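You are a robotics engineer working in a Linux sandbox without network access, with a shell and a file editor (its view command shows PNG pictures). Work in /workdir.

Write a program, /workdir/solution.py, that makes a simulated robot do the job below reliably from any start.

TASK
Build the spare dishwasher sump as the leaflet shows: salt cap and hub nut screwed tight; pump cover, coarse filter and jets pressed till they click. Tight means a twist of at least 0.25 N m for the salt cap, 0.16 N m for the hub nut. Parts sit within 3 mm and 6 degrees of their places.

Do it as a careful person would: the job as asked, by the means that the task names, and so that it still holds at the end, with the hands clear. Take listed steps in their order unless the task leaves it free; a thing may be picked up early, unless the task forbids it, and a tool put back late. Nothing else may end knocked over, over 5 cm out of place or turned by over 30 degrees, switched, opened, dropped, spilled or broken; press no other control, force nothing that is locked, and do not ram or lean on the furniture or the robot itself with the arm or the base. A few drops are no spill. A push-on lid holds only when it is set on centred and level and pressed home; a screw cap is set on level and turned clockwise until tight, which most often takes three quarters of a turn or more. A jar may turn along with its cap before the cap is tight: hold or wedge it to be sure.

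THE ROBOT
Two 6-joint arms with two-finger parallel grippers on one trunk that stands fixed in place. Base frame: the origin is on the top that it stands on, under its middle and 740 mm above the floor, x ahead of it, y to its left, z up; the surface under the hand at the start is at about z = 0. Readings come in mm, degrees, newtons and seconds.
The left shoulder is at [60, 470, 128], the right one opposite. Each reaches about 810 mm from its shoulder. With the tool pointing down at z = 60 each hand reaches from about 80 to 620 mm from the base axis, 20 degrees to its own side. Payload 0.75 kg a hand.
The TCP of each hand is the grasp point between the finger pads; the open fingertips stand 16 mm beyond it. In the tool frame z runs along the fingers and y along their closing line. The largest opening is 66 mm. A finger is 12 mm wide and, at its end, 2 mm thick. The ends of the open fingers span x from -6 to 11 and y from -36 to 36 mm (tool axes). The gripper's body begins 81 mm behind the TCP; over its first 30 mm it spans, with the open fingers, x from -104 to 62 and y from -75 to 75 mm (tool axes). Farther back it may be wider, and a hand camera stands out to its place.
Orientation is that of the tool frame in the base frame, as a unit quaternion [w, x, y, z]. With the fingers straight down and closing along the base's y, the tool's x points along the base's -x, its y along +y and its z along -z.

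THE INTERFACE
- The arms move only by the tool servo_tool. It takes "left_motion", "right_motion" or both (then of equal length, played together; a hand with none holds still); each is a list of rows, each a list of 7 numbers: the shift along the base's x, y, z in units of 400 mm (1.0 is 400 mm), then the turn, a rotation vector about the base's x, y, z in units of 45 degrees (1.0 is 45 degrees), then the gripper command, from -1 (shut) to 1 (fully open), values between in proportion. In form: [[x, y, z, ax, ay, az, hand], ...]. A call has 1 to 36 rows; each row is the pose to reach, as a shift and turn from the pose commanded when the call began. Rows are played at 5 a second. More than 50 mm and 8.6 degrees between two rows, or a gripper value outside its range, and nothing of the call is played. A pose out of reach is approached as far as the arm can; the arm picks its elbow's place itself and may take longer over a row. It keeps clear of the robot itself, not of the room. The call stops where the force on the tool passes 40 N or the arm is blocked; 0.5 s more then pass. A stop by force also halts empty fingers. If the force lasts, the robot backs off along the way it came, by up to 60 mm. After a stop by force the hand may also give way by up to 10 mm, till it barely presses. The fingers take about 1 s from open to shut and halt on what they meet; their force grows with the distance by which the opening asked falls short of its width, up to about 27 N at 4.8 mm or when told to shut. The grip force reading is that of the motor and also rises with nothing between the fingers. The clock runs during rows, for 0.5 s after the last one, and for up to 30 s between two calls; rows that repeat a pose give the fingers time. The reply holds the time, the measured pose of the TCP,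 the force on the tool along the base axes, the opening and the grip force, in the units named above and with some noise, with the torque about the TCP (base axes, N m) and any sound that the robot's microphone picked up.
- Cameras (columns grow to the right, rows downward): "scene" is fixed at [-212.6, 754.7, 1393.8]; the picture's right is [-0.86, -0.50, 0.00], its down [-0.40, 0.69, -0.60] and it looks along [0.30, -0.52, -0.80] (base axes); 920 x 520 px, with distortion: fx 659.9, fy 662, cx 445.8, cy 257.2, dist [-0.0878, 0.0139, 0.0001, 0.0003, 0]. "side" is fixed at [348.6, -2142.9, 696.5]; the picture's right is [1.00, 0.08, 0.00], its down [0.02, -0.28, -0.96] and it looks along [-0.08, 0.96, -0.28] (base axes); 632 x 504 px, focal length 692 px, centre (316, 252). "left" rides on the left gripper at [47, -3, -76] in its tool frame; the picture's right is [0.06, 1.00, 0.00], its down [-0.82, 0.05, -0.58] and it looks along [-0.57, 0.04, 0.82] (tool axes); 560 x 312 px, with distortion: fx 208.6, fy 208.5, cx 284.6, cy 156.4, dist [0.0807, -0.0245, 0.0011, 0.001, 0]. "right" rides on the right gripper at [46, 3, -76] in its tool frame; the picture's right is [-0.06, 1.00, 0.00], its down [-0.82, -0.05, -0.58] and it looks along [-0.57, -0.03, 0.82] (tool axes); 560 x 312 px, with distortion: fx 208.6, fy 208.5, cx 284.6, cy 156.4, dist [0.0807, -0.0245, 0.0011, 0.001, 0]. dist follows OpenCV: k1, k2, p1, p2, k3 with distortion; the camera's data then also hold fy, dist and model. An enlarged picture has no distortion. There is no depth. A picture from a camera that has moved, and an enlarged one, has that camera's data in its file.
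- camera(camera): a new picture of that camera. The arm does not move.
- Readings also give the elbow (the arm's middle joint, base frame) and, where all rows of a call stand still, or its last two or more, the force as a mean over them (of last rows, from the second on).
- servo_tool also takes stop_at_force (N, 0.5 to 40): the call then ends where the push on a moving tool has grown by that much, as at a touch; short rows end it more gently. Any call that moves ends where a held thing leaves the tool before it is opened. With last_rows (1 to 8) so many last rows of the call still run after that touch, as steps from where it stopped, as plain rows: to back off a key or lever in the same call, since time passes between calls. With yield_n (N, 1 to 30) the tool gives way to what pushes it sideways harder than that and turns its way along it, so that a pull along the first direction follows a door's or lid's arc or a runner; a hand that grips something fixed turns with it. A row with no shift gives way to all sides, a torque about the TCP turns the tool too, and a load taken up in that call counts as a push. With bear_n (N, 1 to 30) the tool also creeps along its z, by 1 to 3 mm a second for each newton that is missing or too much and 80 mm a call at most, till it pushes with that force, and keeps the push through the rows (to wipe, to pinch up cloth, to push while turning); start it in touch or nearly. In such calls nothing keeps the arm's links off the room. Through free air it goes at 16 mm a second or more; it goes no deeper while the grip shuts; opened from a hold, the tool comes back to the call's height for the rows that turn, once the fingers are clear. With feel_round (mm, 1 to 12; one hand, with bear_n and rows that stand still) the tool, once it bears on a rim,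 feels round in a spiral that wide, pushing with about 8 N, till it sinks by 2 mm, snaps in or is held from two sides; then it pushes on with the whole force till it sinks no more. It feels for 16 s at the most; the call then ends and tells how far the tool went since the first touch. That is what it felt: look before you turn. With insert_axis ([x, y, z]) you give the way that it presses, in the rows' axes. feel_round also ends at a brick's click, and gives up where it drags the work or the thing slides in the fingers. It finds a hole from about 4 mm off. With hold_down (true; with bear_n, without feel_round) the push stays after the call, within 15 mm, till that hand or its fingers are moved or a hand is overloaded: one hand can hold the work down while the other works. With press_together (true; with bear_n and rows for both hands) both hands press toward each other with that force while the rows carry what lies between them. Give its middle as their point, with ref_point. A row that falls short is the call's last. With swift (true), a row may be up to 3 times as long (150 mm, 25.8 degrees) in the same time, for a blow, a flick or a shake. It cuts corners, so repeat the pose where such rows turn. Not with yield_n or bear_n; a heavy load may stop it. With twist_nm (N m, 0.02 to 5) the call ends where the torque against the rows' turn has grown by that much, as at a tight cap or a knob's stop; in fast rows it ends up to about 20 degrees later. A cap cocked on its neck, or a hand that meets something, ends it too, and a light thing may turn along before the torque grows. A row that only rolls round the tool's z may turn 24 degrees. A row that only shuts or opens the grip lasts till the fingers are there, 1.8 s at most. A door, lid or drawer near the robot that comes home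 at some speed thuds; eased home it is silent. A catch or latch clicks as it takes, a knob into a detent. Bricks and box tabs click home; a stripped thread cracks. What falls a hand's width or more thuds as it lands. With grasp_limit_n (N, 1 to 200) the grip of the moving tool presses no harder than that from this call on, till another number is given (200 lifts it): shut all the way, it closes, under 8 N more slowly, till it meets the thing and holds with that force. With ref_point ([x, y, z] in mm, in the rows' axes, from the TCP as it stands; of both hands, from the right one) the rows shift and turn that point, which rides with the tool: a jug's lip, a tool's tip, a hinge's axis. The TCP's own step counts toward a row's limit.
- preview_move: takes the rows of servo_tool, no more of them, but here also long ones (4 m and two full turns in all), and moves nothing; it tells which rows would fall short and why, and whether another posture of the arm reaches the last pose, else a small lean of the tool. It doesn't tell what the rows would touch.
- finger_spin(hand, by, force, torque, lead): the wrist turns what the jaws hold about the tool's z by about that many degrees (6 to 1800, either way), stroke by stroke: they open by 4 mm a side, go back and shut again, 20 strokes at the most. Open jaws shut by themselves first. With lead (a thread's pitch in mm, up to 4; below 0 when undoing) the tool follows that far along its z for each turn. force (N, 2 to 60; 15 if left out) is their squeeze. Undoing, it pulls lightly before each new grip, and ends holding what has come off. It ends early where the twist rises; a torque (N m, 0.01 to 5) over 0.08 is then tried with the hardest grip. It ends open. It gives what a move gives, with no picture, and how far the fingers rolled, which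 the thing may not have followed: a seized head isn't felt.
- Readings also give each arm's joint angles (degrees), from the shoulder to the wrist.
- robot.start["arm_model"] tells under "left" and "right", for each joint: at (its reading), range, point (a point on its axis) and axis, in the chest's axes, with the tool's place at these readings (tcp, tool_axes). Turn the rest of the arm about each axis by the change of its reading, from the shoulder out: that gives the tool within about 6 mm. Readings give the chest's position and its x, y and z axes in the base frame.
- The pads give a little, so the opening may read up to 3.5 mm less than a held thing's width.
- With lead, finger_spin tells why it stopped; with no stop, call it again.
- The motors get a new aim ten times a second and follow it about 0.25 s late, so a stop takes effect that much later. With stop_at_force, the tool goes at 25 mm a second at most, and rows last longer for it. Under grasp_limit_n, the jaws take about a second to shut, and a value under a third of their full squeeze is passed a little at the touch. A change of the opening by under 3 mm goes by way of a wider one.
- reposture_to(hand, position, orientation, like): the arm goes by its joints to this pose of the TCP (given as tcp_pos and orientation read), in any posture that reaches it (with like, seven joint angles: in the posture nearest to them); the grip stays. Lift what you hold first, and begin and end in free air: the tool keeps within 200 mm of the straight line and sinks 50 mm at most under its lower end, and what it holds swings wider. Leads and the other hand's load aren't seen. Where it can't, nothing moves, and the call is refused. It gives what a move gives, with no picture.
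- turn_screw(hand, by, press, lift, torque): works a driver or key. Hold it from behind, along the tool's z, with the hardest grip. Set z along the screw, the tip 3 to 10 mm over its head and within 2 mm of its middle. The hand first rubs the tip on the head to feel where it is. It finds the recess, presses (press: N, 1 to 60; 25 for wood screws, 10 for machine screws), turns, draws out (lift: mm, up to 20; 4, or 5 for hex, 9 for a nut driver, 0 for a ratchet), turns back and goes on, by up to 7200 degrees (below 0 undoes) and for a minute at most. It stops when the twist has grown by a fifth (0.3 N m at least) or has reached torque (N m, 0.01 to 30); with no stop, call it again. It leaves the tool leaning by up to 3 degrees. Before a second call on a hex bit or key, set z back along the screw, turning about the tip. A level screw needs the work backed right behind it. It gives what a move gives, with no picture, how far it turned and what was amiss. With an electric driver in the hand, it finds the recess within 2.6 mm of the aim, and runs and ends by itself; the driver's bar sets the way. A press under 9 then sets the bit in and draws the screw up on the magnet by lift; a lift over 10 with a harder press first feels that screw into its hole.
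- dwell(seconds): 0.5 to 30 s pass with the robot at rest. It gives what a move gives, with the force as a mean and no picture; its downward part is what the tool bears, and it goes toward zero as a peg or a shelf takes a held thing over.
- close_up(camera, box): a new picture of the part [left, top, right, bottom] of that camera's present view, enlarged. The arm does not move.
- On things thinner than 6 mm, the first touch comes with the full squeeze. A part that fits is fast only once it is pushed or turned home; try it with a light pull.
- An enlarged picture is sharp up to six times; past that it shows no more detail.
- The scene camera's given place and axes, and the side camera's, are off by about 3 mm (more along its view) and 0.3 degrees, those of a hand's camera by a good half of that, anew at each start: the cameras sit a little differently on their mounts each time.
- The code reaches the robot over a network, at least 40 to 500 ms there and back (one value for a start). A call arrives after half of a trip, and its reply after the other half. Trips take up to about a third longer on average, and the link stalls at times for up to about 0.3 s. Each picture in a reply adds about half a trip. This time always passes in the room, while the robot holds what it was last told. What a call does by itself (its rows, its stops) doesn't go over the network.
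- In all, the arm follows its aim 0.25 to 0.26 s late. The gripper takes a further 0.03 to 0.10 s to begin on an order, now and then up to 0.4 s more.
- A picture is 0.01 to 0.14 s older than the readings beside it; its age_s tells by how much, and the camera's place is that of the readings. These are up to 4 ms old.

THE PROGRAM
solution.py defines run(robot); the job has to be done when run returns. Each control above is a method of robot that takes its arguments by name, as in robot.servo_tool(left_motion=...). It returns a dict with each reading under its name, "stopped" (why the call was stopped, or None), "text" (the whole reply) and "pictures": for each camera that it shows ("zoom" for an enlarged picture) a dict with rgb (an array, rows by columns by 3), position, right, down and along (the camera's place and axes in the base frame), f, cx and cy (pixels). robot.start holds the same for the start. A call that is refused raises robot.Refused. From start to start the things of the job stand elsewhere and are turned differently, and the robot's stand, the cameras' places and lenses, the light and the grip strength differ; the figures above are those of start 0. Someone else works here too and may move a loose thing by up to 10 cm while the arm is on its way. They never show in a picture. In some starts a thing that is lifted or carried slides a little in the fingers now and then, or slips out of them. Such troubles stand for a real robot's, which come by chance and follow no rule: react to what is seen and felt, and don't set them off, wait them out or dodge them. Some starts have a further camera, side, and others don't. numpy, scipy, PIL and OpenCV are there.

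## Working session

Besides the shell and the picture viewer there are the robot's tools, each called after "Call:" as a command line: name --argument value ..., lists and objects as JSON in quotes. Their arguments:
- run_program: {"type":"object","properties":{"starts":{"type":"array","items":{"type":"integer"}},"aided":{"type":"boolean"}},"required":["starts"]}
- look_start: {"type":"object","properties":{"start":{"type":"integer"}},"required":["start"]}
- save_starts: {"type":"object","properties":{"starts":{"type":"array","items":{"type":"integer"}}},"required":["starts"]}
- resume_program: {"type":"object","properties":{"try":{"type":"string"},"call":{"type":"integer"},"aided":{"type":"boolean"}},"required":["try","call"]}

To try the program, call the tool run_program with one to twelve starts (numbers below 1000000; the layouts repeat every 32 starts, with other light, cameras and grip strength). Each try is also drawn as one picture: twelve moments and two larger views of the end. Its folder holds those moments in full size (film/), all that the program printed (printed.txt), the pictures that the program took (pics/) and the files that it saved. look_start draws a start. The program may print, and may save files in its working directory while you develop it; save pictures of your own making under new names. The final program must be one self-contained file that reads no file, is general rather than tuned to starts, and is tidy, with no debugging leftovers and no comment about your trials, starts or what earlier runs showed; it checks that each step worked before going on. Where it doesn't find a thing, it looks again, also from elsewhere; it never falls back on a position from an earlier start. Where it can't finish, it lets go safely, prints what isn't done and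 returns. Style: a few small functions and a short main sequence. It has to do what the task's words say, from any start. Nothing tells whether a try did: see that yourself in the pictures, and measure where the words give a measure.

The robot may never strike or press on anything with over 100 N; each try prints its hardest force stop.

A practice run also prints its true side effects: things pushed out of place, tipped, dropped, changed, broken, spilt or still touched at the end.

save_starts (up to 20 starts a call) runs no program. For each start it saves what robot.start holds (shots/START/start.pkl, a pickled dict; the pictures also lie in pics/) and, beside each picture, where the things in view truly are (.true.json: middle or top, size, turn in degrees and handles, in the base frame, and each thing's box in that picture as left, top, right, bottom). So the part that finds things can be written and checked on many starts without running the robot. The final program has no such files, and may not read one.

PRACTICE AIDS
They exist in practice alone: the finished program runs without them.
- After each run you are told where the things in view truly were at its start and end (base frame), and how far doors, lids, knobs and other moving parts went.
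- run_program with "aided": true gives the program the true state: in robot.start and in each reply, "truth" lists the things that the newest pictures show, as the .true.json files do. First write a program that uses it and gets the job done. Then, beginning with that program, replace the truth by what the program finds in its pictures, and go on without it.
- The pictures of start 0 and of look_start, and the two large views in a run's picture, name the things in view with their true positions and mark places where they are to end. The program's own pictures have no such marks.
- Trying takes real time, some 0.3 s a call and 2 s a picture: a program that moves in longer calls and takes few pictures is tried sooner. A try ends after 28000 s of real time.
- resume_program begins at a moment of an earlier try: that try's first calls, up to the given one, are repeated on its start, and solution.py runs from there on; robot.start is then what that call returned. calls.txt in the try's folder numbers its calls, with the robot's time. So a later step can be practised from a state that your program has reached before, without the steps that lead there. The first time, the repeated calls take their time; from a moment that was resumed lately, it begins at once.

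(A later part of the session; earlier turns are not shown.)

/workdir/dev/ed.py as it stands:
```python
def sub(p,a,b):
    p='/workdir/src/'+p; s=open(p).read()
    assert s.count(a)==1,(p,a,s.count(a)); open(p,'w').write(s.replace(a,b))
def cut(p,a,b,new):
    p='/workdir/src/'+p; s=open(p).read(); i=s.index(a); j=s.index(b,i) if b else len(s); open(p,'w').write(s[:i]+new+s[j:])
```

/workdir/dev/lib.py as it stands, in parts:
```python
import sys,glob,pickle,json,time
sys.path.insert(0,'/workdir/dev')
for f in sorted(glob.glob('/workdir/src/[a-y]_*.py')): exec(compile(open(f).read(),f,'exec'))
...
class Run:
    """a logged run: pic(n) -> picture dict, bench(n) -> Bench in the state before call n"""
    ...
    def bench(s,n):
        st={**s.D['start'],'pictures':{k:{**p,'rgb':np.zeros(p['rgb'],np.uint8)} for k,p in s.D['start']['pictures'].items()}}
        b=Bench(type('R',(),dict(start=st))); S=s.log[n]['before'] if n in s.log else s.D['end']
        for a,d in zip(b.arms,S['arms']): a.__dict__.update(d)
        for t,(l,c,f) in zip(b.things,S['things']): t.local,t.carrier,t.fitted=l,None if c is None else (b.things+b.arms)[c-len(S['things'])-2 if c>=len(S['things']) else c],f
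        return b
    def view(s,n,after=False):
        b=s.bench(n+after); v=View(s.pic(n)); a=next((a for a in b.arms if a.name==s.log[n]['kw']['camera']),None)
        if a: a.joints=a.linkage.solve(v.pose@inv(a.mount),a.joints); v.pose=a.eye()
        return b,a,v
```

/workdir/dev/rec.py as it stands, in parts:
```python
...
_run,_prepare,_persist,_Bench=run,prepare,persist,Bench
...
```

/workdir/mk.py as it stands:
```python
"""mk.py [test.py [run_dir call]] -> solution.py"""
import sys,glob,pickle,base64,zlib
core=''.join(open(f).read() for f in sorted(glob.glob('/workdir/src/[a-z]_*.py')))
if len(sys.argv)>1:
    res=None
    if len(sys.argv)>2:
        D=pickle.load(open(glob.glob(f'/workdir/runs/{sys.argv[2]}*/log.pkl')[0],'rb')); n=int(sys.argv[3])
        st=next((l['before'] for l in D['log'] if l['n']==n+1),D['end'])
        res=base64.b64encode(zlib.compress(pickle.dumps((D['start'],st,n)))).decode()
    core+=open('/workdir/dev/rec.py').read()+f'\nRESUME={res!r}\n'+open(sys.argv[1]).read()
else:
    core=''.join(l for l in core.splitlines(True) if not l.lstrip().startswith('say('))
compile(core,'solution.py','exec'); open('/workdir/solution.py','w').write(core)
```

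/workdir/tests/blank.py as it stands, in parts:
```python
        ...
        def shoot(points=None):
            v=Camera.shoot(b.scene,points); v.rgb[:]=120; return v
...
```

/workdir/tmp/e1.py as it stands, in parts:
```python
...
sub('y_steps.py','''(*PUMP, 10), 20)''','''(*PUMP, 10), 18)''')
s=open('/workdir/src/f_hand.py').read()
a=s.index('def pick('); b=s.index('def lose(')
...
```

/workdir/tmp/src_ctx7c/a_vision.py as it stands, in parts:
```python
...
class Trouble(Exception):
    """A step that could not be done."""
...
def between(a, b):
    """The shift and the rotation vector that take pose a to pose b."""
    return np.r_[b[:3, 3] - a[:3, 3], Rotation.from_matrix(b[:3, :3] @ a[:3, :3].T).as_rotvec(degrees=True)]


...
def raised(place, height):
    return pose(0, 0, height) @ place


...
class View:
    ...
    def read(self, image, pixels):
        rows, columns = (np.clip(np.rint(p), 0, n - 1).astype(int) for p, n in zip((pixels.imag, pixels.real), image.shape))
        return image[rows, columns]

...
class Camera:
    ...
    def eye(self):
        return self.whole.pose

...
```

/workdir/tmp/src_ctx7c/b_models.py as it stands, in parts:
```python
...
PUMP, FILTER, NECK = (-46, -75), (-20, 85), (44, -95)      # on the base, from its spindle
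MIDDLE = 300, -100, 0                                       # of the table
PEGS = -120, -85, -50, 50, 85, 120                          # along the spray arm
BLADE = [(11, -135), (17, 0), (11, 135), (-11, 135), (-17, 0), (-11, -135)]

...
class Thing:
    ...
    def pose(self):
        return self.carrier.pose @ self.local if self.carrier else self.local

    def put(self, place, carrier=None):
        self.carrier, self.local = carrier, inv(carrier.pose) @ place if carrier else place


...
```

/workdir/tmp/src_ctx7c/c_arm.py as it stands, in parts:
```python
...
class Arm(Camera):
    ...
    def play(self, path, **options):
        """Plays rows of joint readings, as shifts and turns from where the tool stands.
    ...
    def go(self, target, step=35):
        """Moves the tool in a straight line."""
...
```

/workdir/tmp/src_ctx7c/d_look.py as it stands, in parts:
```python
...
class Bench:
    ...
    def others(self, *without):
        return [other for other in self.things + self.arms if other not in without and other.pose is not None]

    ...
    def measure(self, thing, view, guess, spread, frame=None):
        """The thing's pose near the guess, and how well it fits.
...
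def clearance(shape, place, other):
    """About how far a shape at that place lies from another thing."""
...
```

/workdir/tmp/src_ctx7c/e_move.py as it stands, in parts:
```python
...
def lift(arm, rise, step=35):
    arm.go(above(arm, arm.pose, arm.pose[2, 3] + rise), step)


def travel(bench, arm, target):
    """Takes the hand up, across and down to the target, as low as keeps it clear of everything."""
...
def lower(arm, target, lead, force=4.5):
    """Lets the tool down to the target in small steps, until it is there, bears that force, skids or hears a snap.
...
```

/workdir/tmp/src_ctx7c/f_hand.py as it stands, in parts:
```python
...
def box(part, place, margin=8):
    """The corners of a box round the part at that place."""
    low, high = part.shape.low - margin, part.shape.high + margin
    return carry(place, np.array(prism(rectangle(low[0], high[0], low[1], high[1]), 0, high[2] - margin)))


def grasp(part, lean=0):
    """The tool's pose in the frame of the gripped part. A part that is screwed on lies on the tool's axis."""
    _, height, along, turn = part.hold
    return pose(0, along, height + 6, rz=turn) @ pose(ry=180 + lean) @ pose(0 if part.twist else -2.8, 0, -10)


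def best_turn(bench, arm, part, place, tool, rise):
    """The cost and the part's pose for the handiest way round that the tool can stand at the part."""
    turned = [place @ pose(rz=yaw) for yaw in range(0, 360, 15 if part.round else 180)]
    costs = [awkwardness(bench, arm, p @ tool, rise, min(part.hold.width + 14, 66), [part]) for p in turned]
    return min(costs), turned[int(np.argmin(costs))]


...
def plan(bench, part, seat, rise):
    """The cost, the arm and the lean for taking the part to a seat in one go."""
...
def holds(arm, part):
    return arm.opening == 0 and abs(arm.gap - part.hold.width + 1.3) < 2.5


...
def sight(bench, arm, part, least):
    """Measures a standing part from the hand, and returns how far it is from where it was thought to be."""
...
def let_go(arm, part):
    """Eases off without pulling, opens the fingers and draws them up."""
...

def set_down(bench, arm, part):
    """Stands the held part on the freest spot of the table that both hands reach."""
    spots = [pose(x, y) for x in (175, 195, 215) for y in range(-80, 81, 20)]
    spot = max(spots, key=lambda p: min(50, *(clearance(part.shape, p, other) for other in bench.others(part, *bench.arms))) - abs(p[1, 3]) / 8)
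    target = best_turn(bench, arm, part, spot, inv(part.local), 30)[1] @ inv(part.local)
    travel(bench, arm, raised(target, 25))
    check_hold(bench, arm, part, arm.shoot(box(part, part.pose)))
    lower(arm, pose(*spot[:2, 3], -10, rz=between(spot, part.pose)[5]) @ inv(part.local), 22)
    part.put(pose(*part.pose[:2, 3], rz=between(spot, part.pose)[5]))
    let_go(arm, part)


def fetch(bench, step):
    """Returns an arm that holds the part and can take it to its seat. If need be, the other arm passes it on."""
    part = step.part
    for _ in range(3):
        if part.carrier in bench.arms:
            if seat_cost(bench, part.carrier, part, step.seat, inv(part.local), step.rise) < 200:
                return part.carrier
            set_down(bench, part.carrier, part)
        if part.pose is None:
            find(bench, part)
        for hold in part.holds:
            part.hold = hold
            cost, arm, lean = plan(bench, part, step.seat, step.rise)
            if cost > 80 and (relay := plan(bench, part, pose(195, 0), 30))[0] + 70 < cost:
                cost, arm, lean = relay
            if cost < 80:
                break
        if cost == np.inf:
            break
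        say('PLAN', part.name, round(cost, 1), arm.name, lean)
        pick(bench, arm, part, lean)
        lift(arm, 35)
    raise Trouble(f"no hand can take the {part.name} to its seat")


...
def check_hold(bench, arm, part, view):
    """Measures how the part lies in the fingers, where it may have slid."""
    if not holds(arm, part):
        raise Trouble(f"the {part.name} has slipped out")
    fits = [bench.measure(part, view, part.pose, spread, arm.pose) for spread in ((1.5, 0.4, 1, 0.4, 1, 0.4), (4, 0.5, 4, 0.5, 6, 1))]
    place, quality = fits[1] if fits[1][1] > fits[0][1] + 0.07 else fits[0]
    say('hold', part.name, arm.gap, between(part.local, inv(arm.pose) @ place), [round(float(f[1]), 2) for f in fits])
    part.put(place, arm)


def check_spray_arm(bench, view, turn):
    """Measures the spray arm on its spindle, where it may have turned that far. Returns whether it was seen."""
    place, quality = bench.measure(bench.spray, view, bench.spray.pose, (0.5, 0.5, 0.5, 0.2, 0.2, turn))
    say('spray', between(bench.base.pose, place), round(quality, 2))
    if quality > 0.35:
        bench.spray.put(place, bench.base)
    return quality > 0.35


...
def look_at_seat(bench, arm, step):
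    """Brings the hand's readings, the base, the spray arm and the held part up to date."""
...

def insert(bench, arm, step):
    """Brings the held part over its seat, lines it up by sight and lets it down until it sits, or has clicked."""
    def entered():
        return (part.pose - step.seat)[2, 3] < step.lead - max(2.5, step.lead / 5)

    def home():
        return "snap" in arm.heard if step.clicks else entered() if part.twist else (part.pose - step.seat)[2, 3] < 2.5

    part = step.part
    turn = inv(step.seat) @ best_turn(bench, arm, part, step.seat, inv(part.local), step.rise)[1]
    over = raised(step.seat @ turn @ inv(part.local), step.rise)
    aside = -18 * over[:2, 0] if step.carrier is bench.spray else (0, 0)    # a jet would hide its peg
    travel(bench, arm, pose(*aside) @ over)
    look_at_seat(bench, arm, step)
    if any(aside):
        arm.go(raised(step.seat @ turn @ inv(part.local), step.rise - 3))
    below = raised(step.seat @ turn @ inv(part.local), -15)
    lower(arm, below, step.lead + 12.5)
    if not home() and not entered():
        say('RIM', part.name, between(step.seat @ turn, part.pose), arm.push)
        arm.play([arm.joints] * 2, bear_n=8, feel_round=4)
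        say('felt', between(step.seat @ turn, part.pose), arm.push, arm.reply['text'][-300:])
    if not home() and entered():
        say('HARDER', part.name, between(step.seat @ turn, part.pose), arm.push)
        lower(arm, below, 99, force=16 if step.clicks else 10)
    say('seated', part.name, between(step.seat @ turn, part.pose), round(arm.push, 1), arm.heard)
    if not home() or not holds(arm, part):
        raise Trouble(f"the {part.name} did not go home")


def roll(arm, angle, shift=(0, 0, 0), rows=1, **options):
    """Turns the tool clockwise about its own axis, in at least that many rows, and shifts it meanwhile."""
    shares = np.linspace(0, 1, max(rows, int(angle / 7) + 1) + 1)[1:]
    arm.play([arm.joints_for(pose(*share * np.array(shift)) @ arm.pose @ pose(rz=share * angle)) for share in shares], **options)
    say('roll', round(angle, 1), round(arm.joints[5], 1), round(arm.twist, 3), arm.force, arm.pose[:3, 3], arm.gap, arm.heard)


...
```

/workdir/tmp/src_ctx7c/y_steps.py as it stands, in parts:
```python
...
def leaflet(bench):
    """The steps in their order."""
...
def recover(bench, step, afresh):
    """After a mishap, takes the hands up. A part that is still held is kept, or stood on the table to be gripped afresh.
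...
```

View /workdir/tmp/a.png

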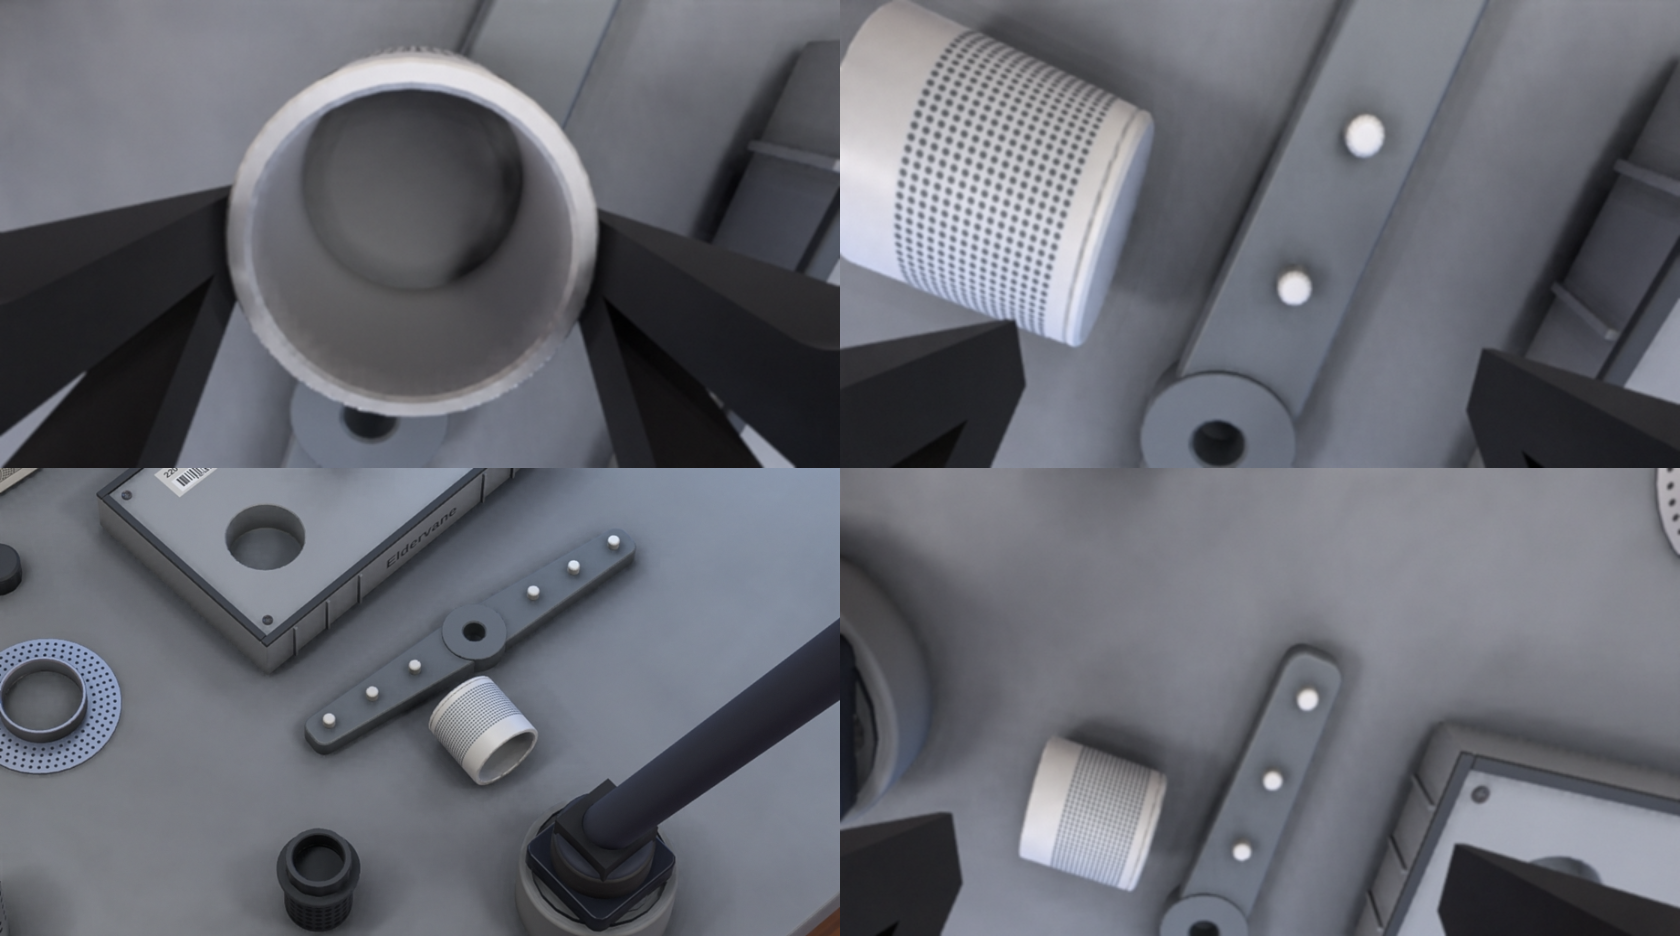

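```bash
cd /workdir && cp -r src tmp/src_ctx8a && cat dev/ed.py && python3 - <<'EOF'
import sys; sys.path.insert(0,'/workdir/dev')
from ed import *
f='/workdir/src/f_hand.py'
s=open(f).read()
a=s.index('def set_down('); b=s.index('def fetch(')
s=s[:a]+'''def set_down(bench, arm, part):
    """Stands the held part on a free spot of the table, as near as can be to where both hands reach."""
    def drawback(spot):
        room = min(30, *(clearance(part.shape, spot, other) for other in bench.others(part, *bench.arms)))
        return norm(spot[:3, 3] - RELAY) / 8 - 2 * room

    spots = sorted((pose(x, y) for x in range(115, 400, 20) for y in range(-300, 301, 20)), key=drawback)[:16]
    options = [best_turn(bench, arm, part, spot, inv(part.local), 30) for spot in spots]
    spot = min(options, key=lambda option: option[0] + drawback(option[1]))[1]
    arm.failures.append(spot @ inv(part.local))
    travel(bench, arm, raised(spot @ inv(part.local), 25))
    check_hold(bench, arm, part, arm.shoot(box(part, part.pose)))
    lower(arm, raised(spot @ inv(part.local), -10), 22)
    say('down', part.name, spot[:2, 3], between(spot, part.pose), [round(float(option[0])) for option in options])
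    if part.pose[2, 3] > 10:
        raise Trouble(f"the {part.name} does not get down to the table")
    arm.failures.pop()
    part.put(pose(*part.pose[:2, 3], rz=between(np.eye(4), part.pose)[5]))
    let_go(arm, part)


'''+s[b:]
s=s.replace("plan(bench, part, pose(195, 0), 30)","plan(bench, part, pose(*RELAY), 30)")
a=s.index("    fits = [bench.measure(part, view, part.pose, spread, arm.pose)"); b=s.index("def check_spray_arm")
s=s[:a]+'''    place, quality = bench.measure(part, view, part.pose, (1.5, 0.4, 1, 0.4, 1, 0.4), arm.pose)
    for _ in range(3):
        farther, better = bench.measure(part, view, place, (4, 0.5, 4, 0.5, 6, 1), arm.pose)
        if better < quality + 0.07:
            break
        place, quality = farther, better
    say('hold', part.name, arm.gap, between(part.local, inv(arm.pose) @ place), round(quality, 2), _)
    part.put(place, arm)


'''+s[b:]
open(f,'w').write(s)
f='/workdir/src/b_models.py'
s=open(f).read()
s=s.replace('''MIDDLE = 300, -100, 0                                       # of the table
''','''MIDDLE = 300, -100, 0                                       # of the table
RELAY = 195, 0, 0                                           # a spot that both hands reach well
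''')
open(f,'w').write(s)
EOF
cat > /workdir/tmp/t_hold.py <<'EOF'
import sys; sys.path.insert(0,'/workdir/dev')
from lib import *
def say(*a): print(*a)
import lib; lib.say=say
R=Run('030_start1002')
for n in 143,158,171:
    b,a,v=R.view(n); part=next(t for t in b.things if t.carrier is a); check_hold(b,a,part,v); print(between(inv(grasp(part)),part.local))
EOF
python3 tmp/t_hold.py
```

```text
def sub(p,a,b):
    p='/workdir/src/'+p; s=open(p).read()
    assert s.count(a)==1,(p,a,s.count(a)); open(p,'w').write(s.replace(a,b))
def cut(p,a,b,new):
    p='/workdir/src/'+p; s=open(p).read(); i=s.index(a); j=s.index(b,i) if b else len(s); open(p,'w').write(s[:i]+new+s[j:])
hold fine filter 50.3 [ 1.36 -0.01  0.13 -0.01  0.22 -0.  ] 0.72 0
[-0.03 -0.01 -0.12  0.08  0.13  0.2 ]
hold fine filter 50.4 [-5.95  0.3  -2.14 -0.37 -8.57 -0.12] 0.76 1
[-6.    0.29 -2.26 -0.33 -8.45  0.09]
hold fine filter 50.4 [ 6.72 -0.64 -6.04  0.8   1.77  0.38] 0.74 1
[-6.62 -0.75 -2.04  0.92 -8.96  0.52]
```

```bash
cd /workdir && python3 - <<'EOF'
import sys; sys.path.insert(0,'/workdir/dev')
from ed import *
sub('f_hand.py',"part.put(pose(*part.pose[:2, 3], rz=between(np.eye(4), part.pose)[5]))","part.put(pose(*(part.pose - spot)[:2, 3]) @ spot)")
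cut('f_hand.py','def insert(','def roll(','''def line_up(bench, arm, step):
    """Brings the held part over its seat and lets it down by sight. Returns the tool's pose that it was aimed at."""
    part = step.part
    turn = inv(step.seat) @ best_turn(bench, arm, part, step.seat, inv(part.local), step.rise)[1]
    over = raised(step.seat @ turn @ inv(part.local), step.rise)
    aside = -18 * over[:2, 0] if step.carrier is bench.spray else (0, 0)    # a jet would hide its peg
    travel(bench, arm, pose(*aside) @ over)
    look_at_seat(bench, arm, step)
    if any(aside):
        arm.go(raised(step.seat @ turn @ inv(part.local), step.rise - 3))
    below = raised(step.seat @ turn @ inv(part.local), -15)
    lower(arm, below, step.lead + 12.5)
    return below


def insert(bench, arm, step):
    """Lets the held part into its seat until it sits, or has clicked.

    A part that lands on the seat's rim is felt in. A wide one would tilt in the fingers then, so it is first aimed anew.
    """
    def entered():
        return (part.pose - step.seat)[2, 3] < step.lead - max(2.5, step.lead / 5)

    def home():
        return "snap" in arm.heard if step.clicks else entered() if part.twist else (part.pose - step.seat)[2, 3] < 2.5

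    part, below = step.part, line_up(bench, arm, step)
    for _ in range(3):
        if part.hold.width > 45 and not entered():
            say('REAIM', part.name, between(step.seat, part.pose)[:3], arm.push)
            lift(arm, 45, 10)
            below = line_up(bench, arm, step)
    if not home() and not entered():
        say('RIM', part.name, between(step.seat, part.pose)[:3], arm.push)
        arm.play([arm.joints] * 2, bear_n=8, feel_round=4)
        say('felt', between(step.seat, part.pose)[:3], arm.push)
    if not home() and entered():
        say('HARDER', part.name, between(step.seat, part.pose)[:3], arm.push)
        lower(arm, below, 99, force=16 if step.clicks else 10)
    say('seated', part.name, between(step.seat, part.pose)[:3], round(arm.push, 1), arm.heard)
    if not home() or not holds(arm, part):
        raise Trouble(f"the {part.name} did not go home")


''')
EOF
cat tests/full.py; ls tests
python3 mk.py tests/full.py 030_start1002 149
```

```text
def test(b): build(b)
blank.py
full.py
over.py
plant.py
prep.py
shapes.py
swing.py
t1.py
t2.py
t3.py
```

```bash
cd /workdir && cat > tests/down.py <<'EOF'
def test(b):
    st=leaflet(b)[2]
    recover(b,st,True)
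    _persist(b,install,st)
EOF
python3 mk.py tests/down.py 030_start1002 166
```

```text
(no output)
```

Call:
resume_program --try "030_start1002" --call 166

```text
start 1002: the program ran to its end; ended at 391 s after 80 calls; force stops 0; side effects: none; picture: runs/031_start1002/film.png
truly, at the start (base frame, mm): sump base middle [351.0, -83.0, 66.0], turned -86.0 degrees; pump impeller middle [210.0, -275.0, 14.0], turned -67.0 degrees; fine filter middle [197.0, 138.0, 25.0], turned -90.0 degrees; flat sieve middle [337.0, 183.0, 8.0], turned -107.0 degrees; salt seal middle [435.0, -293.0, 4.0], turned -79.0 degrees; thrust ring middle [290.0, -288.0, 5.0], turned -84.0 degrees; spray arm middle [189.0, -67.0, 12.0], turned -94.0 degrees; hub washer middle [368.0, -280.0, 4.0], turned -88.0 degrees; pump cover middle [130.0, -265.0, 14.0], turned -101.0 degrees; coarse filter middle [109.0, 136.0, 32.0], turned -56.0 degrees; salt cap middle [509.0, -385.0, 10.0], turned -56.0 degrees; hub nut middle [439.0, 145.0, 10.0], turned -102.0 degrees; blue jet middle [267.0, -334.0, 8.0], turned -104.0 degrees; blue jet middle [377.0, -420.0, 8.0], turned -94.0 degrees; blue jet middle [439.0, -357.0, 8.0], turned -83.0 degrees; blue jet middle [303.0, -415.0, 8.0], turned -82.0 degrees
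truly, at the end (base frame, mm): sump base middle [351.0, -84.0, 66.0], turned -86.0 degrees; pump impeller middle [312.0, -161.0, 24.0], turned -93.0 degrees; fine filter middle [327.0, -1.0, 35.0], turned -88.0 degrees; salt seal middle [435.0, -293.0, 4.0], turned -79.0 degrees; thrust ring middle [290.0, -288.0, 5.0], turned -84.0 degrees; spray arm middle [189.0, -67.0, 12.0], turned -94.0 degrees; hub washer middle [368.0, -280.0, 4.0], turned -88.0 degrees; pump cover middle [312.0, -161.0, 47.0], turned -126.0 degrees; coarse filter middle [109.0, 136.0, 32.0], turned -56.0 degrees; salt cap middle [509.0, -385.0, 10.0], turned -56.0 degrees; hub nut middle [439.0, 145.0, 10.0], turned -102.0 degrees; blue jet middle [267.0, -334.0, 8.0], turned -104.0 degrees; blue jet middle [377.0, -420.0, 8.0], turned -94.0 degrees; blue jet middle [439.0, -357.0, 8.0], turned -83.0 degrees; blue jet middle [303.0, -415.0, 8.0], turned -82.0 degrees; orange jet middle [347.0, -322.0, 8.0], turned -127.0 degrees
calls 246 cpu 32
```

```bash
cd /workdir && cat runs/031_start1002/say.txt | cut -c1-220
```

```text
[173] hold fine filter 50.1 [-0.5  -0.1   0.26  0.21 -0.4   0.04] 0.58 0
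[188] down fine filter [115.   0.] [ 0.21 -3.12 -6.5  -1.   -0.19  0.35] [0, 0, 0, 0, 0, 0, 0, 0, 0, 0, 0, 0, 1, 0, 0, 1]
[191] PLAN fine filter 7.3 left 0
[197] look43 fine filter [-2.49  3.29  0.76  0.    0.    0.  ] 0.75
[200] look36 fine filter [0.05 0.17 0.74 0.   0.   0.  ] 0.71
[214] look33 fine filter [-0.43 -0.08  0.53  0.    0.    0.  ] 0.65
[223] hold fine filter 50.5 [ 1.14  0.24 -0.66 -0.18 -0.02  0.01] 0.77 0
[241] seated fine filter [-0.28 -0.84 -0.41] 8.0 
[246] check fine filter [ 0.41 -0.65  0.04  0.18  0.1   0.  ] 0.83  base [349.3  -74.68   3.76]
```

```bash
cd /workdir && python3 mk.py tests/full.py && cp -r src tmp/src_ctx8b
```

```text
(no output)
```

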